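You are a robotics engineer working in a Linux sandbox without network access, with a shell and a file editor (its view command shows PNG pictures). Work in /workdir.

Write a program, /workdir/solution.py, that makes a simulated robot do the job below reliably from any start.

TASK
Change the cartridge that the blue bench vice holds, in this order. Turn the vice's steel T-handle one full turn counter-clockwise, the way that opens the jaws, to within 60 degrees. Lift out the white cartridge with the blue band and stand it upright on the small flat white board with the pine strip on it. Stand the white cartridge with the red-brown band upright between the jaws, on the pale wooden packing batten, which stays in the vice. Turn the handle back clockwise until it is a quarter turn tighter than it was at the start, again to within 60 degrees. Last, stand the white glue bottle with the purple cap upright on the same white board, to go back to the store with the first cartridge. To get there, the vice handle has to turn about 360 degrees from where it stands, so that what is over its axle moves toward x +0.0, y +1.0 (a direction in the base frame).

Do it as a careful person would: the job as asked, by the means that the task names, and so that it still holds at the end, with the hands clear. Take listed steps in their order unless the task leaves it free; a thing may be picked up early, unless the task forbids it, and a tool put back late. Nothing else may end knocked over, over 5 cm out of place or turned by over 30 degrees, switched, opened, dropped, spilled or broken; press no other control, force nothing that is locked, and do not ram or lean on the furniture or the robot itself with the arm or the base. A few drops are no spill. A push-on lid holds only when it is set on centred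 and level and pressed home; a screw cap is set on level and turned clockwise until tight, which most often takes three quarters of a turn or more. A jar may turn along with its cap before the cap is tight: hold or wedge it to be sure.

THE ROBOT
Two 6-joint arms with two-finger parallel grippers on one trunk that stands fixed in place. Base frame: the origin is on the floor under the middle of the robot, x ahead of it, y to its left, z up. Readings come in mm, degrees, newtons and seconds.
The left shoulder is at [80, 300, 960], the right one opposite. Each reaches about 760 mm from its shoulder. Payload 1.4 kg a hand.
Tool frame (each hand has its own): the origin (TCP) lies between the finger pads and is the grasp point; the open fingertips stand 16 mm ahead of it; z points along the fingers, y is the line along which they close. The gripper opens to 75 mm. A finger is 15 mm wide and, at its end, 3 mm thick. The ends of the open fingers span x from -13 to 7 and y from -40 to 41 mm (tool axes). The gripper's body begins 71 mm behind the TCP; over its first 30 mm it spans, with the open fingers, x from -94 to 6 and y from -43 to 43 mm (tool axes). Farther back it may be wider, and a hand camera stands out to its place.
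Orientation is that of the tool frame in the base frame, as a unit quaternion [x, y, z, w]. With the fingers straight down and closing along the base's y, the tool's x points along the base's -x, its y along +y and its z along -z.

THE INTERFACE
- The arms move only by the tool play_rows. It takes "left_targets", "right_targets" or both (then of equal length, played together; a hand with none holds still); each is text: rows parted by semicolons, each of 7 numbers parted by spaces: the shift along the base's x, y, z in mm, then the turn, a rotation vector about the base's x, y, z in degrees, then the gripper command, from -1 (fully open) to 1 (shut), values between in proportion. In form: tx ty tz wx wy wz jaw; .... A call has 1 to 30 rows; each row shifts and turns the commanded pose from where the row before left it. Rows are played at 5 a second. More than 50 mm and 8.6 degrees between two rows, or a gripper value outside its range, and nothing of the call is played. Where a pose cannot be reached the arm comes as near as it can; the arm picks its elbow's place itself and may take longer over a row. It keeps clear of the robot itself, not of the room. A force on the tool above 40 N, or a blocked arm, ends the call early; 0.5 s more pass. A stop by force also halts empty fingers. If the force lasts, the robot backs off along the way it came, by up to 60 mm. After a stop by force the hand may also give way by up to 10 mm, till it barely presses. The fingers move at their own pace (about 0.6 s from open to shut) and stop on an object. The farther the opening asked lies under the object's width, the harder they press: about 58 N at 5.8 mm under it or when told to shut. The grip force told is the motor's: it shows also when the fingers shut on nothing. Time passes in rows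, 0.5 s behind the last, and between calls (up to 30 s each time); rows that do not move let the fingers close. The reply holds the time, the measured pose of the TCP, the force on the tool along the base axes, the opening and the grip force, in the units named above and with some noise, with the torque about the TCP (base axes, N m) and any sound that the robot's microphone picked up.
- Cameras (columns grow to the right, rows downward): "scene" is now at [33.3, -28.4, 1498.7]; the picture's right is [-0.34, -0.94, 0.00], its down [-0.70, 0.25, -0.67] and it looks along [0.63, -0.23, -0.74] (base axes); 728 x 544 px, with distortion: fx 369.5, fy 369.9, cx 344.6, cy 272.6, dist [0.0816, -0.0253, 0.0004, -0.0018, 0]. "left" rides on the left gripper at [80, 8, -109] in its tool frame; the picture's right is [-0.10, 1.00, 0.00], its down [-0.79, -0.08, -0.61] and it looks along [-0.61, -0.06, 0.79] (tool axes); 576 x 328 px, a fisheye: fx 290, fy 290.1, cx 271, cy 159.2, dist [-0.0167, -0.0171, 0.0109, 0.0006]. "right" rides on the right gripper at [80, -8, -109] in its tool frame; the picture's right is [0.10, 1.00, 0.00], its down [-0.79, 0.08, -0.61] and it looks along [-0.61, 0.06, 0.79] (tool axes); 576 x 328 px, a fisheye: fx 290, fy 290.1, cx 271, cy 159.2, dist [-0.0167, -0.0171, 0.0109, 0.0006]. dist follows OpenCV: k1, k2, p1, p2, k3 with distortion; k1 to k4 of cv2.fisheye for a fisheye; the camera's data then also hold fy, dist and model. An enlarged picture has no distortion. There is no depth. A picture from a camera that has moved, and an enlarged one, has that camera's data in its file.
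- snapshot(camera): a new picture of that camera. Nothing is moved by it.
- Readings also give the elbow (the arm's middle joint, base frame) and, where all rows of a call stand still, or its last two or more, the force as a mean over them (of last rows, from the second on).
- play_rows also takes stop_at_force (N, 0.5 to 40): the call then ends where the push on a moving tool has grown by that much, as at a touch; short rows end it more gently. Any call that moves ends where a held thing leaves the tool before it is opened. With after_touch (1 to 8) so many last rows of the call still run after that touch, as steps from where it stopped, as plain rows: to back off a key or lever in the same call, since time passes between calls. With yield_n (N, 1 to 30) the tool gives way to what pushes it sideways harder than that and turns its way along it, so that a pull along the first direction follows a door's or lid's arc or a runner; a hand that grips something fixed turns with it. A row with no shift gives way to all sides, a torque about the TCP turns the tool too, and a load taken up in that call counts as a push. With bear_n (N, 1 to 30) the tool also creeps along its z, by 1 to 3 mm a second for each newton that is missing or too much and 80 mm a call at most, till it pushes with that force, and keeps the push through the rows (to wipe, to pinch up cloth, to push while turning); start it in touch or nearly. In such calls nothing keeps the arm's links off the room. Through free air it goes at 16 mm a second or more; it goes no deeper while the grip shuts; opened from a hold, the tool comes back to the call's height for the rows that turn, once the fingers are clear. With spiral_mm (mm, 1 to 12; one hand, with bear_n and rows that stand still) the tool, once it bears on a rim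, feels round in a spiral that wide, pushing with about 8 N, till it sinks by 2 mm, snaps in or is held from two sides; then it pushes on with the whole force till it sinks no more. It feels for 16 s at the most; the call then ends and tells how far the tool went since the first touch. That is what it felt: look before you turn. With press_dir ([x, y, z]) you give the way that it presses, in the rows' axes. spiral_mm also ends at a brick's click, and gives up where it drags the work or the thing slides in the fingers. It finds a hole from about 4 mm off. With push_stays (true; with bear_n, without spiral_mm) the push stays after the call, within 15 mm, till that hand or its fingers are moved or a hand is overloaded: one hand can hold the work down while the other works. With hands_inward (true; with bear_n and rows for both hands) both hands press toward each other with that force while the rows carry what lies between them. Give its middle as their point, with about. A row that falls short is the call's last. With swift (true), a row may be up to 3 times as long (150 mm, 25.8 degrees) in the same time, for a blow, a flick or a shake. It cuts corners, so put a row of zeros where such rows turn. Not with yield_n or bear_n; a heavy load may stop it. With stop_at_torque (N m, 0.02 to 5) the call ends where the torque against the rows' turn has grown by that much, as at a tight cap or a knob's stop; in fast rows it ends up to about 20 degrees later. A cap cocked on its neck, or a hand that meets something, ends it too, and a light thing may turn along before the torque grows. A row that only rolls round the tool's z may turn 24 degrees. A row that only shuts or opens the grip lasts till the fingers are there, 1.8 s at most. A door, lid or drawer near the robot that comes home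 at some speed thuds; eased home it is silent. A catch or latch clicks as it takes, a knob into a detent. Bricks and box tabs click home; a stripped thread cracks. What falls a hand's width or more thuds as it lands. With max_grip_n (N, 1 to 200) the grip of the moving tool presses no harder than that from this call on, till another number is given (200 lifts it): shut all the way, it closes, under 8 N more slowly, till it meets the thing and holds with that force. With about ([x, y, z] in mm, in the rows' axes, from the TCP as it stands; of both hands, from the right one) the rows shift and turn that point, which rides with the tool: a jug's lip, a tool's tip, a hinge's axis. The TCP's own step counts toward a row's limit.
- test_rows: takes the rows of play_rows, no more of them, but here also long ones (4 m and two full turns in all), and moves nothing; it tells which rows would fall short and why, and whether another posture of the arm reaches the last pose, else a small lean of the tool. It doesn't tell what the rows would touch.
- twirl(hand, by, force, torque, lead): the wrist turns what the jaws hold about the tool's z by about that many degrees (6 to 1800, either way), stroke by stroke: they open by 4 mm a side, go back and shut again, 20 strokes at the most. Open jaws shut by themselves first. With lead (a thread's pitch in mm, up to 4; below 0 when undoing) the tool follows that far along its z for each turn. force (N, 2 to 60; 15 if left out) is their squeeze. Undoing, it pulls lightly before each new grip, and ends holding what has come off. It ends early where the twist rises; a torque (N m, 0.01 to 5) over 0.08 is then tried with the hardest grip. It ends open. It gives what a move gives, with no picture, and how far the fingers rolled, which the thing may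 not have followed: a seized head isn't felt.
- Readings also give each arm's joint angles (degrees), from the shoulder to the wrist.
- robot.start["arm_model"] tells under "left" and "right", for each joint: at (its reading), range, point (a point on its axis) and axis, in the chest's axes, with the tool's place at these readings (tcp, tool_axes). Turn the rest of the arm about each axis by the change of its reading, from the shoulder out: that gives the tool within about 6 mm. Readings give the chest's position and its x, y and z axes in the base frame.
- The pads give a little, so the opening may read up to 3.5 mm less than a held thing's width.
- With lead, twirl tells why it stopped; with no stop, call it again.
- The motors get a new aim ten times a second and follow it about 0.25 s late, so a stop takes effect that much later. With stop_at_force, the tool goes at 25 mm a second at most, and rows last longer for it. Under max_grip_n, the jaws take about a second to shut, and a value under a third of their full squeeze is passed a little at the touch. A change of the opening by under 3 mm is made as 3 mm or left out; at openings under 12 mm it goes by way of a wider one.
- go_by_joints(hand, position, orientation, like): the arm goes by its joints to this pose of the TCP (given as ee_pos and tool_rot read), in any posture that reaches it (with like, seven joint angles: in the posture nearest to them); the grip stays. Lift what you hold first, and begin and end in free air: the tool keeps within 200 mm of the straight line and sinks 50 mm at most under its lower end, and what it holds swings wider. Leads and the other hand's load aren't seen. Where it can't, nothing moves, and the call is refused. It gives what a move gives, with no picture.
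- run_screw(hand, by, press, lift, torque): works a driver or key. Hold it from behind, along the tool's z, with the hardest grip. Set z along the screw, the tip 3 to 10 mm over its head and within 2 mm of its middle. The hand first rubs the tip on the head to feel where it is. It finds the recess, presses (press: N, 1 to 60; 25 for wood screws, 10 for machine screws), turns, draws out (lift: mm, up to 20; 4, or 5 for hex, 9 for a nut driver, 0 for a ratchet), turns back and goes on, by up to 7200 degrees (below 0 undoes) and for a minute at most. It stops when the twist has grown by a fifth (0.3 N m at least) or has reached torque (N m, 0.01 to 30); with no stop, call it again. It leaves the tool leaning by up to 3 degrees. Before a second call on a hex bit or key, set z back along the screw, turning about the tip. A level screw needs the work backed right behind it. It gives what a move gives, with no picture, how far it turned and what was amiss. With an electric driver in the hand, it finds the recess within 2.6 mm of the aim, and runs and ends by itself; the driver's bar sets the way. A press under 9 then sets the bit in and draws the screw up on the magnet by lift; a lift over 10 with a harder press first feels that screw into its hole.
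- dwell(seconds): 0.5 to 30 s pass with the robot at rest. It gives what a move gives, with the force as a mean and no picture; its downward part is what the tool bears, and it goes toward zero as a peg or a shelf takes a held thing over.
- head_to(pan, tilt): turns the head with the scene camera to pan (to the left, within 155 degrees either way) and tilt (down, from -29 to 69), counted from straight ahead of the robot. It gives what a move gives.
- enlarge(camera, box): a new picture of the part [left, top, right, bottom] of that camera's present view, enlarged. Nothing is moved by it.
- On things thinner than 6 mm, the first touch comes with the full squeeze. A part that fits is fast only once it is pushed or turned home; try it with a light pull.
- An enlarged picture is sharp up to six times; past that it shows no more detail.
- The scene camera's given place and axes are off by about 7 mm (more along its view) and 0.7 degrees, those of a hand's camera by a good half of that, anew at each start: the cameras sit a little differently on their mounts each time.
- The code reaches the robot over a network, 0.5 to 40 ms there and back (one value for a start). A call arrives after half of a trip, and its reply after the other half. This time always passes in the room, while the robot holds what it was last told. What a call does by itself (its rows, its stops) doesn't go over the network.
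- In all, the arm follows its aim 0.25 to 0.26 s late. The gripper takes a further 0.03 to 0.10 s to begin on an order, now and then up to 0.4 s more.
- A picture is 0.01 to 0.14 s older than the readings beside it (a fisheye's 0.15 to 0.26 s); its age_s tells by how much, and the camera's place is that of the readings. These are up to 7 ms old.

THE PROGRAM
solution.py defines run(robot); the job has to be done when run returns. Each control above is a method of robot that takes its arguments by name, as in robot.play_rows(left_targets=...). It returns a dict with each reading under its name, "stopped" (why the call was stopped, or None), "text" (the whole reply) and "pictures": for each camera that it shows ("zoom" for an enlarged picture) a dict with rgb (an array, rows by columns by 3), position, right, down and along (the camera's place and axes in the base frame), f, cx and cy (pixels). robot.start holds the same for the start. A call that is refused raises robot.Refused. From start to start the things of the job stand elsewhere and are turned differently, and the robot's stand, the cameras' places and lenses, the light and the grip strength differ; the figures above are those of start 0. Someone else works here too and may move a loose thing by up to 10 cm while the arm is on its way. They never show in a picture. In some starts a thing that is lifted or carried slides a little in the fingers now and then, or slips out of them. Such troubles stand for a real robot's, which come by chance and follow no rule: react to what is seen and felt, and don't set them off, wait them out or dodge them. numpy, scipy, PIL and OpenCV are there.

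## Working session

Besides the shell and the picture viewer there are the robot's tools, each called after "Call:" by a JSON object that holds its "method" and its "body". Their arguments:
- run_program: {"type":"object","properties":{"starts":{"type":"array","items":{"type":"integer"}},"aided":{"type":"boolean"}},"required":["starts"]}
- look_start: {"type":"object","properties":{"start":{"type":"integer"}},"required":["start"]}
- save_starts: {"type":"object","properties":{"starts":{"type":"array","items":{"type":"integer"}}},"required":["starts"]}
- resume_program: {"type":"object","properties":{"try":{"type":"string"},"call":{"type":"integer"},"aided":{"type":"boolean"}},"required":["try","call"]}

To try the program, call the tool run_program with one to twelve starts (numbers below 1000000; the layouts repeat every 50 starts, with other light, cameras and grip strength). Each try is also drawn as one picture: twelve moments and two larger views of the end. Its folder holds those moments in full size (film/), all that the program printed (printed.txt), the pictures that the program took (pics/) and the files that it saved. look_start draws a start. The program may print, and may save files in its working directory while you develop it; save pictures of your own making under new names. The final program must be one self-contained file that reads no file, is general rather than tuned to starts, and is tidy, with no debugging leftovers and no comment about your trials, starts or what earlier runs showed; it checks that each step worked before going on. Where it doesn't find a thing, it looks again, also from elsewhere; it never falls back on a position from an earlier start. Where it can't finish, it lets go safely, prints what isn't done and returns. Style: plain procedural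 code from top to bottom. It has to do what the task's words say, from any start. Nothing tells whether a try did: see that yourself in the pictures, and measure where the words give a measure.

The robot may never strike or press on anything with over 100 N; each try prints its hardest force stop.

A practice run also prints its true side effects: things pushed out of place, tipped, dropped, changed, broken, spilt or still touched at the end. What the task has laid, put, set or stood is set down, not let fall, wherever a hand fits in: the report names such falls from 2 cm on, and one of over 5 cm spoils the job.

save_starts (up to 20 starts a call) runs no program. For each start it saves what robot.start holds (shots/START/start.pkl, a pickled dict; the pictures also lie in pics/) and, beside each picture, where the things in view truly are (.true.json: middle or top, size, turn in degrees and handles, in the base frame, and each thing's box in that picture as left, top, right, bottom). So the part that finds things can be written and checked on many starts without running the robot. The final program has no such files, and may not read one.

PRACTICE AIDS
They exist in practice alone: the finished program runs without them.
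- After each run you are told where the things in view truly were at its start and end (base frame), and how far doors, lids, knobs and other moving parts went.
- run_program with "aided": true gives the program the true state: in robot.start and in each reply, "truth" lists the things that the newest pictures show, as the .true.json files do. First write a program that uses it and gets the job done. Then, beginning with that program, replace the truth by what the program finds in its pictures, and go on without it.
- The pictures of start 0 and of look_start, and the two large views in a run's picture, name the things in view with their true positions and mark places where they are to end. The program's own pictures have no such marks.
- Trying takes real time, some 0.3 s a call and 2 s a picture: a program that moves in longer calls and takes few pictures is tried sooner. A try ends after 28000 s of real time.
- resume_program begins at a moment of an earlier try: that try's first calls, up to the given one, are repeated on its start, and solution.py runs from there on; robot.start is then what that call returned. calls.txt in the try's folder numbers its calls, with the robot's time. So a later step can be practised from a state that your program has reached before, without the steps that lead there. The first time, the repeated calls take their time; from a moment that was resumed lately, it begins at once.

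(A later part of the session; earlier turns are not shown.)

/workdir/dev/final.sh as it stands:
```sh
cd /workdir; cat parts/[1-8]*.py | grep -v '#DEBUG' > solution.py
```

```bash
cd /workdir && sed -n 860,1270p solution.py
```

```text
            for side in (1, -1) for sections in ((tip, middle), (middle, root))]


def palm_model(front):
    return [(slab((-94, -80, -100), (14, 80, front)), None)]


def arm_model(hand, q):
    """The arm up to the gripper's body, as solids that hide things."""
    centres, radii, links = arm_balls(hand, q, 0.0)
    groups = [links == 0, links == 1, links == 2]
    groups += [np.isin(np.arange(len(links)), [k for k, ball in enumerate(ARM_BALLS) if ball[0] == 3 and side * ball[1] > 0])
               for side in (1, -1)]
    ball = slab((-1, -1, -1), (1, 1, 1), 0.6)
    return [((centres[0, group, None] + radii[group, None, None] * ball).reshape(-1, 3), None) for group in groups]


# ---------------------------------------------------------------- looking
# Places are kept as the scene camera sees them. A hand's camera tells how its own readings differ from that:
# an error is the shift (mm) and the turn (degrees) by which things seem displaced to the hand.

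GOOD_FIT, FAIR_FIT, POOR_FIT = 0.42, 0.34, 0.2
CLOSE_BLURS, HAND_BLURS = (8.0, 4.0, 2.0, 1.2), (6.0, 3.0, 1.5, 1.0)
# The band or cap that marks each thing: its colour in a picture and its height over the foot.
MARKS = {"blue": ((26, 52, 76), 175.0), "red": ((86, 35, 17), 175.0), "bottle": ((60, 37, 69), 145.0)}
STRIPE_HEIGHT = 79.0


def picture_in(reply, camera, shift):
    picture = dict(reply["pictures"][camera])
    picture["axes"] = np.array([picture["right"], picture["down"], picture["along"]]).T
    picture["position"] = picture["position"] + shift
    picture["dist"] = np.array(picture.get("dist", np.zeros(5)))
    return picture


def face(job, point):
    ray = point - HEAD
    act(job, "head_to", pan=float(heading(ray)), tilt=float(min(np.degrees(np.arctan2(-ray[2], np.hypot(*ray[:2]))), 68)))


def overviews(job):
    """Wide pictures of the work place: first straight at it, then from farther round to either side."""
    for pan in (0.0, 35.0, -35.0):
        face(job, turn(2, pan) @ job["middle"])
        yield picture_in(act(job, "snapshot", camera="scene"), "scene", job["mount"]["scene"])


def view_from(job, hand, lookout):
    """A picture from a hand held high; its place is set right by the board, if that is known and shows in it."""
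    job["jaw"][hand] = FULL_OPENING
    travel(job, hand, lookout, WORK_SPACE)
    picture, tcp = hand_picture(job, hand), pose(job, hand)[0]
    seen = "board" in job and see_by_hand(job, hand, "board", lambda _: placed(board_model(), *job["board"]),
                                          np.zeros(6), 1.0)
    if seen:
        back = spin(-seen[0][3:])
        picture.update(position=back @ (picture["position"] - tcp) + tcp - seen[0][:3], axes=back @ picture["axes"])
    travel(job, hand, job["parked"][hand], WORK_SPACE)
    return picture


def views_by_hand(job):
    """Pictures of the work place from each hand in turn: first straight at it, then from farther round to either side."""
    for pan in (0.0, 35.0, -35.0):
        for hand in SIDE:
            lookout = np.array([heading(job["middle"] - arm_base(hand)) + pan, -22.0, 76.0, 85.0, 0.0, 0.0])
            if joint_room(lookout) > 0 and clearance(hand, lookout, WORK_SPACE, FULL_OPENING)[0] > 15:
                yield view_from(job, hand, lookout)


def hand_picture(job, hand):
    return picture_in(act(job, "snapshot", camera=hand), hand, pose(job, hand)[1] @ job["mount"][hand])


def close_up(job, point, half_width):
    face(job, point)
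    lens = job["robot"].start["pictures"]["scene"]
    half = min(half_width / np.linalg.norm(point - HEAD) * lens["f"], 300) * np.array([1, 0.75])
    box = [int(x) for side in (-1, 1) for x in (lens["cx"], lens["cy"]) + side * half]
    return picture_in(act(job, "enlarge", camera="scene", box=box), "zoom", job["mount"]["scene"])


def known_things(job, without):
    solids = [(slab(*STAND), BLACK)]
    if "vice" in job:
        solids += placed([(slab((45, -350, 800), (700, 700, 825)), PINE)], *job["vice"])
        solids += [] if without == "vice" else placed(vice_model(job["handle"]), *job["vice"])
    if "board" in job and without != "board":
        solids += placed(board_model(), *job["board"])
    for name, foot in job["foot"].items():
        solids += [] if name == without else placed(thing_model(name), foot, turn(2, job["bottle yaw"]))
    return solids


def own_hand(job, hand):
    return placed(hiding(finger_model(opening(job, hand))) + palm_model(-62), *pose(job, hand))


def scenery(job, without):
    """What the scene camera sees around a thing."""
    return known_things(job, without) + [solid for hand in SIDE for solid in arm_model(hand, joints(job, hand))]


def best_fit(picture, build, seeds, spread, around, blurs):
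    return max((fit(picture, build, seed, spread, around, blurs) for seed in seeds), key=lambda result: result[1])


def frame_at(p):
    return np.array([p[0], p[1], 0.0]), turn(2, p[2])


def has_colour(rgb, colour, strength):
    """Which pixels have a colour's hue, with at least a share of its strength."""
    wanted = tones(colour)[1:]
    along, across = np.moveaxis(tones(rgb)[..., 1:] @ unit(np.array([wanted, wanted[::-1] * [1, -1]])).T, -1, 0)
    return (along > strength * np.linalg.norm(wanted)) & (np.abs(across) < 0.21)


def shows_mark(picture, name, model, around):
    """Whether the picture has a thing's band or cap where the fitted model shows it."""
    corners = model[1][0]
    points = np.vstack([corners.mean(0) + share * (corners - corners.mean(0)) for share in (0.3, 0.5, 0.7)])
    columns, rows = np.round(project(picture, points)).astype(int).T
    seen = (first_hit(picture["position"], points, model + around) == 1) & (columns >= 0) & (rows >= 0)
    seen &= (rows < picture["rgb"].shape[0]) & (columns < picture["rgb"].shape[1])
    return seen.sum() > 5 and has_colour(picture["rgb"][rows[seen], columns[seen]], MARKS[name][0], 0.45).mean() > 0.4


def likely_feet(job, picture, name):
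    """Places within reach where patches of a thing's colour would have it stand, the largest patch first."""
    colour, height = MARKS[name]
    patches = cv2.morphologyEx(np.uint8(has_colour(cv2.GaussianBlur(picture["rgb"], (3, 3), 0.6), colour, 0.7)),
                               cv2.MORPH_CLOSE, np.ones((3, 3)))
    _, _, stats, centres = cv2.connectedComponentsWithStats(patches)
    feet = []
    for area, centre in sorted(zip(stats[1:, cv2.CC_STAT_AREA], centres[1:]), key=lambda patch: -patch[0])[:30]:
        batten, board, bench = (on_level(picture, centre, level + height) - height * UP
                                for level in (BATTEN_TOP, BOARD_TOP, BENCH_TOP))
        if "vice" not in job or lies_within(job["vice"], batten, (30, 130)):
            foot = batten
        else:
            foot = board if "board" in job and lies_within(job["board"], board, (100, 150)) else bench
        if area >= 8 and 300 < np.hypot(*foot[:2]) < 1000 and all(np.linalg.norm(foot - f) > 30 for f in feet):
            feet.append(foot)
    return feet[:5]


def stands_at(job, name, foot, picture=None):
    """Looks for a thing near a place, in the given picture or a new close one, and notes where it stands if it is there."""
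    picture, around = picture or close_up(job, foot + 110 * UP, 190), scenery(job, name)

    def build(p):
        return placed(thing_model(name), foot + [p[0], p[1], 0], turn(2, p[2]))

    seeds = [(0, 0, yaw) for yaw in ((0, 45, 90, 135) if name == "bottle" else (0,))]
    p, quality = best_fit(picture, build, seeds, (10, 10, 15), around, CLOSE_BLURS)
    if quality < FAIR_FIT or not shows_mark(picture, name, build(p), around):
        return False
    job["foot"][name] = foot + [p[0], p[1], 0]
    if name == "bottle":
        job["bottle yaw"] = p[2]
    return True


def search_by_head(job, name, aside):
    clear_view(job, aside)
    found = any(stands_at(job, name, foot) for picture in overviews(job) for foot in likely_feet(job, picture, name))
    clear_view(job)
    return found


def see_thing(job, name):
    """Finds a standing thing and tells whether it did.

    It looks where the thing was last, then anywhere, then with the arms swung aside, then with the hands' cameras."""
    last = job["foot"].pop(name, None)
    if last is not None and stands_at(job, name, last) or any(search_by_head(job, name, aside) for aside in (False, True)):
        return True
    return any(stands_at(job, name, foot) or "board" in job and stands_at(job, name, foot, picture)
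               for picture in views_by_hand(job) for foot in likely_feet(job, picture, name))


def find_vice(job):
    """Finds the vice round the cartridge that it holds, and the scene camera's true height by it."""
    if not see_thing(job, "blue"):
        raise Trouble("the vice with the blue-band cartridge isn't in sight")
    foot = job["foot"]["blue"]
    picture, around = close_up(job, foot - 70 * unit(foot * [1, 1, 0]), 280), hiding(scenery(job, "vice"))

    def build(p):
        return placed(vice_model(0.0)[:-4], p[:3], turn(2, p[3]))

    seeds = [(foot[0], foot[1], 0, heading(foot) + yaw) for yaw in range(-80, 81, 20)]
    p = best_fit(picture, build, seeds, (16, 16, 7, 8), around, CLOSE_BLURS[:3])[0]
    p, quality = fit(picture, build, p, (6, 6, 7, 2), around, CLOSE_BLURS)
    if quality < GOOD_FIT:
        raise Trouble("the vice can't be made out")
    job["mount"]["scene"] = job["mount"]["scene"] - p[2] * UP
    job["vice"], job["handle"] = frame_at(p[[0, 1, 3]]), 0.0
    job["middle"] = job["vice"][0] + job["vice"][1] @ [100, 200, 900]
    clear_view(job)


def shows_handle(job, picture, near, doubt):
    """Notes the handle's angle if a picture shows it; of its two like ends, the one nearer to the given angle counts."""
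    (origin, rot), around = job["vice"], known_things(job, "vice")
    body = placed(vice_model(near)[:-4], origin, rot)
    shift = fit(picture, lambda p: placed(body, p), (0, 0, 0), [doubt] * 3, around, CLOSE_BLURS[1:])[0]
    seeds = [(*shift, near + angle) for angle in range(-90, 90, 15)]
    p, quality = best_fit(picture, lambda p: placed(vice_model(p[3])[-4:], origin + p[:3], rot), seeds,
                          [doubt / 2] * 3 + [6], around + placed(body, shift), (2.5, 1.2))
    if quality > FAIR_FIT:
        job["handle"] = near + wrap(p[3] - near, 180)
    return quality > FAIR_FIT


def see_handle(job):
    """Reads how far the handle is turned: roughly by the travel of the jaw since the first look, then finely by its bar."""
    (origin, rot), near = job["vice"], job["handle"]
    picture = close_up(job, origin + rot @ [-110, 0, 790], 200)
    p, quality = fit(picture, lambda p: placed(vice_model(p[3])[:-4], origin + p[:3], rot), (0, 0, 0, near), (3, 3, 3, 250),
                     known_things(job, "vice"), (*CLOSE_BLURS[1:], 0.8))
    if quality > FAIR_FIT:
        by_jaw = p[3] - job.setdefault("jaw bias", p[3] - near)
        near = by_jaw + np.clip(near - by_jaw, -30, 30)
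    seen = shows_handle(job, picture, near, 3.0) or any(shows_handle(job, view, near, 10.0) for view in views_by_hand(job))
    if not seen and ("handle at first" not in job or abs(near - job["handle"]) > 60):
        raise Trouble("the vice's handle isn't in sight")
    job.setdefault("handle at first", job["handle"])


def board_lies_at(job, guess):
    picture = close_up(job, np.array([guess[0], guess[1], BOARD_TOP]), 260)
    p, quality = fit(picture, lambda p: placed(board_model(), *frame_at(p)), guess, (10, 10, 3),
                     scenery(job, "board"), CLOSE_BLURS)
    if quality >= GOOD_FIT:
        facing = heading(job["vice"][1][:, 0])
        job["board"] = frame_at((p[0], p[1], facing + wrap(p[2] - facing, 180)))
    return quality >= GOOD_FIT


def see_board(job):
    """Finds the board, first where it was last, then anywhere on the bench near the vice; tells whether it did."""
    if "board" in job and board_lies_at(job, (*job["board"][0][:2], heading(job["board"][1][:, 0]))):
        return True
    origin, rot = job["vice"]
    for picture in overviews(job):
        for yaws in ((0,), (-35, 35, 90)):
            seeds = [(*(origin + rot @ [190, along, 0])[:2], heading(rot[:, 0]) + yaw)
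                     for along in range(-80, 400, 100) for yaw in yaws]
            guess = best_fit(picture, lambda p: placed(board_model(), *frame_at(p)), seeds, (40, 40, 10),
                             scenery(job, "board"), (4.0, 2.0, 1.0))[0]
            if board_lies_at(job, guess):
                return True
    return False


def board_has_moved(job):
    """Looks at the board past the arm; tells whether it now lies elsewhere."""
    before = job["board"]
    see_board(job)
    moved = np.abs(before[0] - job["board"][0] + 100 * (before[1] - job["board"][1]).T).max() > 10
    if not moved:
        job["board"] = before
    return moved


def survey(job):
    if not see_board(job):
        raise Trouble("the white board isn't in sight")
    for name in LOOSE:
        see_thing(job, name)


def see_mount(job, hand):
    """How far the hand's camera sits from its given place, in the tool frame, by where it shows the fingers."""
    picture, (tcp, rot) = picture_in(job["reading"], hand, np.zeros(3)), pose(job, hand)
    fingers = finger_model(opening(job, hand))
    p, quality = fit(picture, lambda p: placed(fingers, tcp + rot @ p, rot), (0, 0, 0), (3, 3, 3),
                     placed(palm_model(-47), tcp, rot), (4.0, 2.0, 1.0))
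    return -p if quality > FAIR_FIT else np.zeros(3)


def see_by_hand(job, hand, name, build, error, doubt):
    """Fits the model build(angle) for a small angle along with the hand's error, as far from the given one as doubt allows.

    Returns the error and the angle, or None where the picture doesn't show the thing.
    A white thing's outline may be faint against the room behind it, so its coloured mark decides."""
    picture, tcp = hand_picture(job, hand), pose(job, hand)[0]

    def displaced(model, p):
        return placed(placed(model, p[:3] - tcp), tcp, spin(p[3:6]))

    def whole(p):
        return displaced(build(p[6]), p)

    around = own_hand(job, hand) + displaced(known_things(job, name), error)
    p, quality = fit(picture, whole, (*error, 0), (*doubt * np.repeat([11, 3], 3), 5), around, HAND_BLURS)
    seen = quality > POOR_FIT and shows_mark(picture, name, whole(p), around) if name in MARKS else quality > FAIR_FIT
    return (p[:6], p[6]) if seen else None


def see_slide(job, hand, name, hold, pitch):
    """The hold of a cartridge, set right by how far the hand's camera shows it slid in the fingers."""
    picture, (tcp, rot) = hand_picture(job, hand), pose(job, hand)
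    upright, grip = rot @ aim(0.0, pitch).T, CARTRIDGE["grip"]
    hanging = placed(thing_model(name), -grip * UP)

    def build(p):
        return placed(placed(hanging, p[:3], spin([p[3], p[4], 0])), tcp + rot @ CARTRIDGE["pinch"], upright)

    seeds = [(ahead, 0, up, 0, 0) for ahead, up in ((0, 0), (-14, -7), (14, -7), (0, -22), (-10, -42))]
    p, quality = best_fit(picture, build, seeds, (6, 1.5, 7, 1.5, 2), own_hand(job, hand), HAND_BLURS)
    if quality < GOOD_FIT:
        return hold
    return CARTRIDGE["pinch"] + hold[1].T @ (p[:3] * [1, 0, 1] - grip * UP), hold[1]


def see_sag(job, hand, hold, pitch):
    """The hold of the bottle, set right by how far it has sunk in the fingers.

    The hand's camera shows that by the label's purple stripe, and the opening does once it hangs by shoulder or cap."""
    picture, (tcp, rot), width = hand_picture(job, hand), pose(job, hand), opening(job, hand)
    across, sunk = np.meshgrid(np.linspace(-0.55, 0.55, 50) * max(width, 42), np.arange(-15.0, 55.0))
    points = np.stack([np.full_like(sunk, -15), across, STRIPE_HEIGHT - BOTTLE["grip"] - sunk], -1)
    pixels = project(picture, tcp + (BOTTLE["pinch"] + points @ aim(0.0, pitch)) @ rot.T)
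    colours = cv2.remap(cv2.GaussianBlur(picture["rgb"], (0, 0), 1), np.float32(pixels), None, cv2.INTER_LINEAR)
    stripe = sunk[has_colour(colours, MARKS["bottle"][0], 0.6)]
    sag = np.interp(width, (27, 35), (50, 32)) if width < 35 else np.median(stripe) if len(stripe) >= 10 else 0.0
    return hold if sag < 11 else (BOTTLE["pinch"] - (BOTTLE["grip"] + sag) * hold[1].T @ UP, hold[1])


def see_hold(job, hand, name, hold, pitch):
    return see_sag(job, hand, hold, pitch) if name == "bottle" else see_slide(job, hand, name, hold, pitch)


def see_held(job, hand, name, foot, yaw):
    """Notes how far a hand's readings put a held thing's foot from where the scene camera shows it.

    Returns the line of sight, along which that stays in doubt, as a step of 1 mm up; None if the thing isn't seen."""
    offset, model, turns = job["offset"][hand], thing_model(name), [0]
    if name == "bottle":
        askew = np.interp(opening(job, hand), (41, 47, 50, 60, 64), (0, 28, 36, 65, 90))
        model, turns = labelled_bottle(), {askew, -askew, 180 + askew, 180 - askew}
    picture = close_up(job, foot - offset + 40 * UP, 200)
    around = known_things(job, name) + placed(arm_model(hand, joints(job, hand)) + own_hand(job, hand), -offset)
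    likely, spread = (*offset, 0, 0), (8, 8, 6, 2, 2)
    p, quality = best_fit(picture, lambda p: placed(model, foot - p[:3], spin([p[3], p[4], 0]) @ turn(2, yaw + p[5])),
                          [(*likely, angle) for angle in turns], (*spread, 6), around, CLOSE_BLURS)
    if quality < GOOD_FIT or np.linalg.norm((p[:5] - likely) / spread) > 6:
        return None
    job["offset"][hand], sight = p[:3], picture["position"] - foot
    return sight / sight[2]


# ---------------------------------------------------------------- the handle
# The fingers pinch one knob from both sides of the bar's plane, so that it turns in them like a crank pin.

KNOB_PINCH = np.array([-7.0, 0.0, -4.0])
KNOB_OPENING, KNOB_BACK_OFF = 50.0, 65.0
ANGLE_STEP, MOST_CRANK_FORCE = 5.0, 24.0
AXIAL_PUSHES = (0.0, 3.0, 6.0)  # N along the screw, to send the soft joints past the robot's own stand


def crank_joints(hand, frame, angles, rot, back_off=0.0):
    return solve_joints(hand, knob_at(frame, angles) - rot @ (KNOB_PINCH + back_off * UP), rot)


def crank_force(frame, angles, force, axial):
    return force * unit(knob_at(frame, angles + 1) - knob_at(frame, angles - 1)) + axial * frame[1][:, 0]


def sent_room(hand, q, force):
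    """Room from the robot's own body and the joints' ends in the pose to which the arm is sent to exert a force."""
    led = q + joint_lead(hand, q, KNOB_PINCH, force)
    return np.minimum(clearance(hand, led, [], 22.0), 25 + 2.5 * joint_room(led))


def stroke_room(job, hand, rot, angles):
    """Least room that the hand has on a stroke from each of the knob angles to each later one."""
    offset, force = job["handle error"][hand][:3], np.sign(angles[1] - angles[0]) * (job["crank force"] + 3)
    vice = (job["vice"][0] + offset, job["vice"][1])
    hub, screw = vice[0] + vice[1] @ HUB, vice[1][:, 0]
    blockers = obstacles(job, hand, ("handle",), offset) + [("rod", hub - 4 * screw, hub + 4 * screw, 17.0),
                                                            ("rod", hub, hub + 100 * screw, 8.0),
                                                            ("rod", hub, knob_at(vice, angles + 180)[:, None], 10.0)]
    q, away = crank_joints(hand, vice, angles, rot), crank_joints(hand, vice, angles, rot, KNOB_BACK_OFF)
    sent = np.max([sent_room(hand, q, crank_force(vice, angles, force, axial)) for axial in AXIAL_PUSHES], 0)
    turning = np.min([clearance(hand, q, blockers, 22.0), 2.5 * joint_room(q), sent + 4], 0)
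    leaving = np.min([clearance(hand, q, blockers, KNOB_OPENING) + 4, clearance(hand, away, blockers, KNOB_OPENING),
                      4 * joint_room(away) + 6], 0)
    later = np.triu(np.ones((len(angles), len(angles)), bool))
    return np.minimum(np.minimum.accumulate(np.where(later, turning, np.inf), 1), np.minimum.outer(leaving, leaving))


def plan_stroke(job, remaining, shunned):
    """Hand, lean, orientation, start and end angle of the first of the roomiest strokes that make up the remaining turn.

    Shunned are hands and leans that have just failed."""
    sign, half_turn = np.sign(remaining), int(180 / ANGLE_STEP)
    count = max(int(round(abs(remaining) / ANGLE_STEP)), 1)
    first = sign * (sign * job["handle"] % ANGLE_STEP - 180)
    angles = first + sign * np.arange(0, 360, ANGLE_STEP)
    phase = int(round(sign * (job["handle"] - first) / ANGLE_STEP))
    stances = [(hand, lean, aim(heading(job["vice"][1][:, 0]) + facing, 90.0 + lean))
               for hand in SIDE for facing in (-90, 90) for lean in range(-72, 73, 8)]
    stances = [stance for stance in stances if joint_room(crank_joints(stance[0], job["vice"], angles, stance[2])).max() > 4]
    rooms = np.array([stroke_room(job, hand, rot, angles) for hand, _, rot in stances]).reshape(-1, len(angles), len(angles))
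    costs = np.where(rooms > -2, 60 + 0.6 * np.maximum(28 - rooms, 0) ** 2, np.inf)
    costs += np.reshape([0.4 * abs(lean) + 100 * ((hand, lean) in shunned) for hand, lean, _ in stances], (-1, 1, 1))
```

```bash
cd /workdir && sed -n 1270,1650p solution.py
```

```text
    costs += np.reshape([0.4 * abs(lean) + 100 * ((hand, lean) in shunned) for hand, lean, _ in stances], (-1, 1, 1))
    cheapest = costs.min(0, initial=np.inf)
    to_go, best = np.zeros(count + 1), None
    for done in range(count - 1, -1, -1):
        to_go[done], best = min((cheapest[a, b] + to_go[done + b - a], (a, b))
                                for a in range((phase + done) % half_turn, len(angles), half_turn)
                                for b in range(a + 1, min(len(angles), a + count - done + 1)))
    if np.isinf(to_go[0]):
        raise Trouble("no hand can follow the handle round")
    return *stances[costs[:, best[0], best[1]].argmin()], angles[best[0]], angles[best[1]]


def crank(job, hand, start, end):
    """Carries the pinched knob round from one angle toward another, with as much force as that takes."""
    sign = np.sign(end - start)
    tcp, rot = pose(job, hand)
    frame = (job["vice"][0] + tcp + rot @ KNOB_PINCH - knob_at(job["vice"], start), job["vice"][1])

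    def send(begin, goal, force):
        leg = crank_joints(hand, frame, np.linspace(begin, goal, 8), rot)
        forces = [crank_force(frame, goal, sign * force, axial) for axial in AXIAL_PUSHES]
        roomy = max(forces, key=lambda pushed: min(sent_room(hand, leg[-1], pushed)[0], 18))
        return follow(job, hand, [leg], (14.0, 3.0), roomy)

    job["push"][hand] = (KNOB_PINCH, np.zeros(3))
    sent, now, force, enough, stalls, stopped = start, start, 0.8 * job["crank force"], [], 0, None
    while sign * (end - now) > 4 and stalls < 2 and not stopped:
        goal = now + sign * min(24.0 if enough else 12.0, abs(end - now))
        stopped = send(sent, goal, force)
        if opening(job, hand) < 8:
            stopped = "the knob has slipped out"
            break
        tcp, held = pose(job, hand)
        arm = (tcp + held @ KNOB_PINCH - frame[0]) @ frame[1] - HUB
        reached = goal + wrap(np.degrees(np.arctan2(arm[1], arm[2])) - goal)
        most = min(np.median(enough) + 14, MOST_CRANK_FORCE) if enough else MOST_CRANK_FORCE
        if sign * (reached - now) > 8:
            enough.append(force)
        stalls = stalls + 1 if sign * (reached - now) < 3 and force >= most else 0
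        lead = joint_lead(hand, joints(job, hand), KNOB_PINCH, crank_force(frame, goal, 1.0, 0.0))
        mm_per_newton = 1000 * np.radians(lead) @ (lead * JOINT_SPRING)
        force = np.clip(force + 0.8 * sign * np.radians(goal - reached) * KNOB_RADIUS / mm_per_newton, 0, most)
        job["handle"] += reached - now
        sent, now = goal, reached
    if stopped:
        job["push"][hand] = (KNOB_PINCH, np.zeros(3))
    else:
        send(sent, now, 0.0)
    job["crank force"] = np.median(enough) if enough else job["crank force"]
    return not stopped and not stalls


def pinch_pose(job, angle, rot, error, back_off):
    """The pose by a hand's readings in which it pinches a knob, or stands back from that."""
    knob = knob_at(job["vice"], angle) - SCREW_LEAD * job["handle"] / 360 * job["vice"][1][:, 0]
    rot = spin(error[3:]) @ rot
    return knob + error[:3] - rot @ (KNOB_PINCH + back_off * UP), rot


def stroke(job, hand, rot, start, end):
    """Pinches the knob at one angle and cranks it to another; tells whether that went smoothly."""
    error, thought, smooth = job["handle error"][hand], job["handle"], False
    job["jaw"][hand], job["offset"][hand] = KNOB_OPENING, error[:3]
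    ready = pinch_pose(job, start, rot, error, KNOB_BACK_OFF)
    if joint_room(solve_joints(hand, *ready)) < 0:
        ready = pinch_pose(job, start, rot, error * [1, 1, 1, 0, 0, 0], KNOB_BACK_OFF)
    travel(job, hand, solve_joints(hand, *ready), obstacles(job, hand, offset=error[:3]))
    settle_at(job, hand, *ready, 5.0)
    seen = see_by_hand(job, hand, "vice", lambda angle: placed(vice_model(thought + angle), *job["vice"]), error, 1.0)
    if seen is None:
        return False
    error, correction = seen[0], np.clip(seen[1], -8, 8)
    job["handle error"][hand], job["offset"][hand] = error, error[:3]
    job["handle"], start = thought + correction, start + correction
    move_to(job, hand, *pinch_pose(job, start, rot, error, 0.7 * KNOB_BACK_OFF))
    if not move_to(job, hand, *pinch_pose(job, start, rot, error, 0.0)):
        settle_at(job, hand, *pinch_pose(job, start, rot, error, 0.0), 3.0)
        if 14 < set_jaws(job, hand, 0.0) < 24:
            smooth = crank(job, hand, start, end + correction * (abs(end - start) < 15))
        set_jaws(job, hand, KNOB_OPENING)
    tcp, rot = pose(job, hand)
    move_to(job, hand, tcp - KNOB_BACK_OFF * rot[:, 2], rot, force=np.zeros(3))
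    return smooth


def turn_handle(job, by):
    """Turns the handle till it is seen at an angle from its start, counted the way that opens the jaws."""
    target, busy, shunned = job["handle at first"] + by, None, []
    for _ in range(40):
        before = job["handle"]
        there = abs(target - before) < (20 if len(shunned) < 2 else 45)
        if there and busy is None:
            return
        if len(shunned) > 4:
            break
        if not there:
            hand, lean, rot, start, end = plan_stroke(job, target - before, shunned)
            if busy not in (None, hand):
                park(job, busy)
            busy = hand
            if stroke(job, hand, rot, start, end):
                shunned = []
                continue
        park(job, busy)
        busy = None
        see_handle(job)
        if not there:
            shunned = shunned + [(hand, lean)] if abs(job["handle"] - before) < 15 else []
    raise Trouble("the handle doesn't get to its angle")


# ---------------------------------------------------------------- moving a thing

def held_foot(job, hand, hold):
    tcp, rot = pose(job, hand)
    return tcp + rot @ hold[0]


def guided(job, hand, hold, foot):
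    """A goal for a held thing's foot. Between the jaws it is shifted across to where they have it, so as not to push them."""
    now, across = held_foot(job, hand, hold), job["vice"][1][:, 0]
    seen = now - job["offset"][hand]
    return foot + (seen[2] < BENCH_TOP and lies_within(job["vice"], seen, (20, 95))) * (across @ (now - foot)) * across


def grip(job, hand, name):
    """Shuts the fingers on a standing thing, anew while that turns it straighter between them."""
    width = set_jaws(job, hand, 0.0)
    for _ in range(4):
        if not holds(job, hand, name) or width < LOOSE[name]["widths"][0] + 1.5:
            break
        set_jaws(job, hand, min(width + 12, FULL_OPENING))
        before, width = width, set_jaws(job, hand, 0.0)
        if width > before - 0.5:
            break
    return holds(job, hand, name)


def take(job, name, option, leeway):
    """Grips a standing thing, led by the hand's camera; returns the hold, or None if that fails.

    A thing that shows farther from its place than the leeway may have been moved, and is left for a new look."""
    hand, foot, size, model = option["hand"], job["foot"][name], LOOSE[name], thing_model(name)
    tcp, rot = holding_pose(planned_hold(name, option["pitch"]), foot, option["yaw"])
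    out, error = way_out(option["yaw"], option["slope"]), np.zeros(6)
    ready = tcp + out + 20 * UP * (joint_room(solve_joints(hand, tcp + out + 20 * UP, rot)) > 0)
    job["jaw"][hand] = FULL_OPENING
    travel(job, hand, solve_joints(hand, ready, rot), obstacles(job, hand))
    settle_at(job, hand, ready, rot, 6.0)
    for doubt, share in ((1.0, 0.7), (0.4, 0.0)):
        seen = see_by_hand(job, hand, name, lambda angle: placed(model, foot, turn(2, job["bottle yaw"] + angle)),
                           error, doubt)
        if seen is None or np.linalg.norm(seen[0][:2]) > leeway:
            break
        error = seen[0]
        job["offset"][hand] = error[:3]
        goal = tcp + error[:3] + share * out, spin(error[3:] * [1, 1, 0]) @ rot
        if move_to(job, hand, *goal):
            break
        settle_at(job, hand, *goal, 3.0)
    else:
        if grip(job, hand, name):
            now, held = pose(job, hand)
            pinch = held.T @ (foot + error[:3] + size["grip"] * UP - now) * [1, 0, 1]
            return pinch - size["grip"] * held.T @ UP, turn(2, -option["yaw"]) @ held
        set_jaws(job, hand, FULL_OPENING)
    move_to(job, hand, tcp + error[:3] + out, rot)
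    return None


def bring(job, hand, hold, foot, yaw, within=3.0):
    """Takes a held thing straight to a place; tells whether it got there."""
    move_to(job, hand, *holding_pose(hold, guided(job, hand, hold, foot), yaw), SLOW)
    settle_at(job, hand, *holding_pose(hold, guided(job, hand, hold, foot), yaw), within)
    return np.linalg.norm(held_foot(job, hand, hold) - foot) < 12


def lift(job, hand, name, hold, foot, yaw):
    """Takes over the weight of the gripped thing and raises its foot to a place; tells whether it got there."""
    job["push"][hand] = (hold[0] + LOOSE[name]["middle"] * hold[1].T @ UP, job["push"][hand][1])
    leg = straight(hand, pose(job, hand), holding_pose(hold, guided(job, hand, hold, foot), yaw))
    follow(job, hand, [np.array([leg[0]] * 6), leg], (14.0, 2.0), LOOSE[name]["weight"] * UP)
    settle_at(job, hand, *holding_pose(hold, guided(job, hand, hold, foot), yaw), 7.0)
    return np.linalg.norm(held_foot(job, hand, hold) - foot) < 15


def lower_until_standing(job, hand, weight, most):
    """Lets the weight of the held thing down on what lies under it, at most so far down; tells whether it came to stand."""
    (point, force), lowest = job["push"][hand], pose(job, hand)[0][2] - most
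    for _ in range(7):
        q, height = joints(job, hand), pose(job, hand)[0][2]
        if height < lowest:
            break
        step = -0.6 * weight * UP
        free_fall = height - link_frames(hand, q + joint_lead(hand, q, point, step))[3][0][2]
        force = force + step
        follow(job, hand, [np.array([q] * 6)], (4.0, 1.0), force)
        if force[2] < 0 and height - pose(job, hand)[0][2] < 0.2 * free_fall:
            return True
    return False


def set_down(job, hand, name, hold, pitch, feet, yaw, sight):
    """Takes a held thing from feet[-1] down to feet[0]; tells whether it stands there, or else backs out with it.

    Unless it has slid in the fingers, the height at which it touches sets the hand's offset right,
    along the line of sight if the thing was seen."""
    offset, number = job["offset"][hand], len(feet) - 1
    while number > 0 and bring(job, hand, hold, feet[number] + offset, yaw):
        number -= 1
    for tolerance in (6.0, 9.0, 12.0) if number == 0 else ():
        bring(job, hand, hold, feet[0] + offset + 4 * UP, yaw)
        standing = lower_until_standing(job, hand, LOOSE[name]["weight"], 30.0)
        if held_foot(job, hand, hold)[2] > feet[0][2] + offset[2] + 9:
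            hold = see_hold(job, hand, name, hold, pitch)
        miss = held_foot(job, hand, hold) - guided(job, hand, hold, feet[0] + offset)
        if standing and np.linalg.norm(miss) < tolerance:
            job["offset"][hand] = offset
            return True
        trusted = standing and (sight is not None or abs(offset[2] + miss[2] - job["offset"][hand][2]) < 13)
        offset = offset + trusted * miss[2] * (UP if sight is None or feet[0][2] < BENCH_TOP else sight)
        lift(job, hand, name, hold, feet[1] + offset, yaw)
        if not trusted:
            break
    for foot in feet[number + 1:]:
        bring(job, hand, hold, foot + offset, yaw)
    return False


def held_yaw(job, hand, hold):
    return heading((pose(job, hand)[1] @ hold[1].T)[:, 0])


def let_go(job, hand, name, hold, slope):
    """Opens the fingers, takes back what the arm springs by, and draws them away from a thing."""
    yaw, before = held_yaw(job, hand, hold), pose(job, hand)
    job["foot"][name] = held_foot(job, hand, hold) - job["offset"][hand]
    job["foot"][name][2] = level_under(job, job["foot"][name])
    job["push"][hand], job["sent"] = (np.zeros(3), np.zeros(3)), None
    set_jaws(job, hand, FULL_OPENING)
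    move_to(job, hand, *before)
    move_to(job, hand, pose(job, hand)[0] + way_out(yaw, slope), turn(2, yaw) @ hold[1])


def plan_carry(job, hand, name, hold, start, places):
    """Feet, yaw, slope and route for the first of the places to which the held thing can be taken, or None."""
    offset = job["offset"][hand]
    for feet in places:
        merit, yaw, slope = put_stance(job, hand, name, hold, feet, offset)
        if np.isfinite(merit):
            legs = carry_route(hand, name, hold, start + np.append(offset, 0), np.append(feet[-1] + offset, yaw),
                               obstacles(job, hand, (name,), offset))
            if legs is not None:
                return feet, yaw, slope, legs
    return None


def carry(job, name, option, hold):
    """Takes the gripped thing to its goal and lets go of it there; if it won't stand there, where it came from."""
    hand, pitch, slope, feet = option["hand"], option["pitch"], option["slope"], lift_feet(name, job["foot"].pop(name))
    home, standing = goal_feet(job, name, SLOT_SPOTS[0]) if name == "blue" else feet, True
    spots = sorted({option["spot"], *GOALS[name]}, key=lambda spot: np.abs(np.subtract(spot, option["spot"])) @ [100, 1])
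    spots.sort(key=lambda spot: -min(put_stance(job, hand, name, hold, goal_feet(job, name, spot),
                                                job["offset"][hand])[0], 12))
    start, job["load"] = np.append(feet[-1], option["yaw"]), name
    try:
        for attempt in range(6):
            places = [goal_feet(job, name, spot) for spot in spots if attempt < 4] + [home] * (not standing)
            plan = plan_carry(job, hand, name, hold, start, places)
            if plan is None:
                break
            standing, lifted = False, lift(job, hand, name, hold, start[:3] + job["offset"][hand], start[3])
            if attempt == 0 and np.linalg.norm(see_hold(job, hand, name, hold, pitch)[0] - hold[0]) > 20:
                raise Slipped
            if not lifted:
                continue
            feet, yaw, slope, legs = plan
            if not follow(job, hand, legs, CALM) and bring(job, hand, hold, feet[-1] + job["offset"][hand], yaw, 5.0):
                hold = see_hold(job, hand, name, hold, pitch)
                sight = see_held(job, hand, name, held_foot(job, hand, hold), yaw)
                if feet[0][2] < BOARD_TOP or not board_has_moved(job):
                    standing = set_down(job, hand, name, hold, pitch, feet, yaw, sight)
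                    if standing:
                        break
                    spots = spots[1:] + spots[:1]
            hold = see_hold(job, hand, name, hold, pitch)
            start = np.append(held_foot(job, hand, hold) - job["offset"][hand], held_yaw(job, hand, hold))
            start[2] = max(start[2], feet[-1][2])
    except Slipped:
        print(f"The {TITLE[name]} has slipped in the fingers.")
        standing = opening(job, hand) < 8
    job["load"] = None
    if not standing:
        lower_until_standing(job, hand, LOOSE[name]["weight"], 100.0)
    let_go(job, hand, name, hold, slope)


def in_place(job, name):
    """Whether a thing was last seen standing where the job wants it."""
    frame, reach = (job["vice"], (12, 65)) if name == "red" else (job["board"], (88, 138))
    return name in job["foot"] and lies_within(frame, job["foot"][name], reach)


def move_thing(job, name):
    """Moves a thing till it is seen standing at its goal."""
    failed = []
    for _ in range(6):
        survey(job)
        if name not in job["foot"]:
            raise Trouble(f"the {TITLE[name]} isn't seen standing anywhere")
        if in_place(job, name):
            return
        option = best_option(job, name, failed[1:])[1]
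        if option is None:
            raise Trouble(f"no hand can take the {TITLE[name]} to its place")
        hold = take(job, name, option, 50.0 if failed else 20.0)
        failed.append((option["hand"], option["pitch"]))
        if hold is not None:
            carry(job, name, option, hold)
        park(job, option["hand"])
    raise Trouble(f"the {TITLE[name]} doesn't get to its place")


# ---------------------------------------------------------------- the job

def check_places(job, names):
    """Looks at the things once more, and takes back to the board what doesn't stand on it any longer."""
    if not in_place(job, "red"):
        raise Trouble(f"the {TITLE['red']} isn't seen between the jaws")
    for name in names:
        if not in_place(job, name):
            move_thing(job, name)


def withdraw(job, hand):
    """Lets a hand set down and let go of what it holds, and takes it out of the way where there is a clear way."""
    job["load"] = job["sent"] = None
    try:
        if job["jaw"][hand] == 0 and opening(job, hand) > 8:
            if opening(job, hand) > 30:
                lower_until_standing(job, hand, CARTRIDGE["weight"], 100.0)
            job["push"][hand] = (np.zeros(3), np.zeros(3))
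            set_jaws(job, hand, FULL_OPENING)
            tcp, rot = pose(job, hand)
            move_to(job, hand, tcp - KNOB_BACK_OFF * rot[:, 2], rot)
        if "board" in job:
            park(job, hand)
    except (Trouble, job["robot"].Refused) as trouble:
        print(f"The {hand} arm stays where it is, as {trouble}.")


STEPS = [("opening the vice by a full turn", turn_handle, 360.0),
         ("standing the blue-band cartridge on the board", move_thing, "blue"),
         ("standing the red-band cartridge between the jaws", move_thing, "red"),
         ("closing the vice a quarter turn tighter than it was", turn_handle, -90.0),
         ("standing the glue bottle on the board", move_thing, "bottle"),
         ("making sure that all still stands in its place", check_places, ("blue", "bottle"))]


def run(robot):
    job = {"robot": robot, "reading": robot.start, "foot": {}, "parked": {}, "load": None, "sent": None,
           "bottle yaw": 0.0, "crank force": 7.0, "middle": turn(2, robot.start["head pan, tilt"][0]) @ [550.0, 0.0, 900.0],
           "jaw": {hand: FULL_OPENING for hand in SIDE}, "push": {hand: (np.zeros(3), np.zeros(3)) for hand in SIDE},
           "offset": {hand: np.zeros(3) for hand in SIDE}, "handle error": {hand: np.zeros(6) for hand in SIDE}}
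    job["mount"] = {"scene": np.zeros(3), **{hand: see_mount(job, hand) for hand in SIDE}}
    left_to_do = list(STEPS)
    try:
        for hand in SIDE:
            rise_clear(job, hand)
        clear_view(job)
        find_vice(job)
        survey(job)
        see_handle(job)
        while left_to_do:
            _, step, argument = left_to_do[0]
            step(job, argument)
            left_to_do.pop(0)
    except (Trouble, robot.Refused) as trouble:
        print(f"Stopped, as {trouble}. Not done: {', '.join(title for title, _, _ in left_to_do)}.")
        for hand in SIDE:
            withdraw(job, hand)
```

```bash
cd /workdir && python3 - <<'E'
p='parts/80_steps.py'
s=open(p).read()
old='''    """A goal for a held thing's foot. Between the jaws it is shifted across to where they have it, so as not to push them."""'''
new='''    """A goal for a held thing's foot; between the jaws, shifted across to where they have it, so as not to push them."""'''
assert old in s
open(p,'w').write(s.replace(old,new))
E
sh dev/final.sh; awk 'length>125{print FILENAME": "FNR": "length}' solution.py; python3 - <<'E'
import ast,re
src=open('/workdir/solution.py').read()
t=ast.parse(src)
names=[]
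for n in t.body:
    if isinstance(n,(ast.FunctionDef,ast.ClassDef)): names.append(n.name)
    elif isinstance(n,ast.Assign):
        for tg in n.targets:
            for x in ast.walk(tg):
                if isinstance(x,ast.Name): names.append(x.id)
for n in names:
    c=len(re.findall(r'\b'+n+r'\b',src))
    if c<2: print('unused',n)
# unused locals / args
for f in t.body:
    if isinstance(f,ast.FunctionDef):
        st={x.id for x in ast.walk(f) if isinstance(x,ast.Name) and isinstance(x.ctx,ast.Store)}|{a.arg for a in f.args.args}
        ld={x.id for x in ast.walk(f) if isinstance(x,ast.Name) and isinstance(x.ctx,ast.Load)}
        u=st-ld-{'_'}
        if u: print(f.name,u)
E
cp solution.py dev/final_v3.py
```

```text
unused run
```

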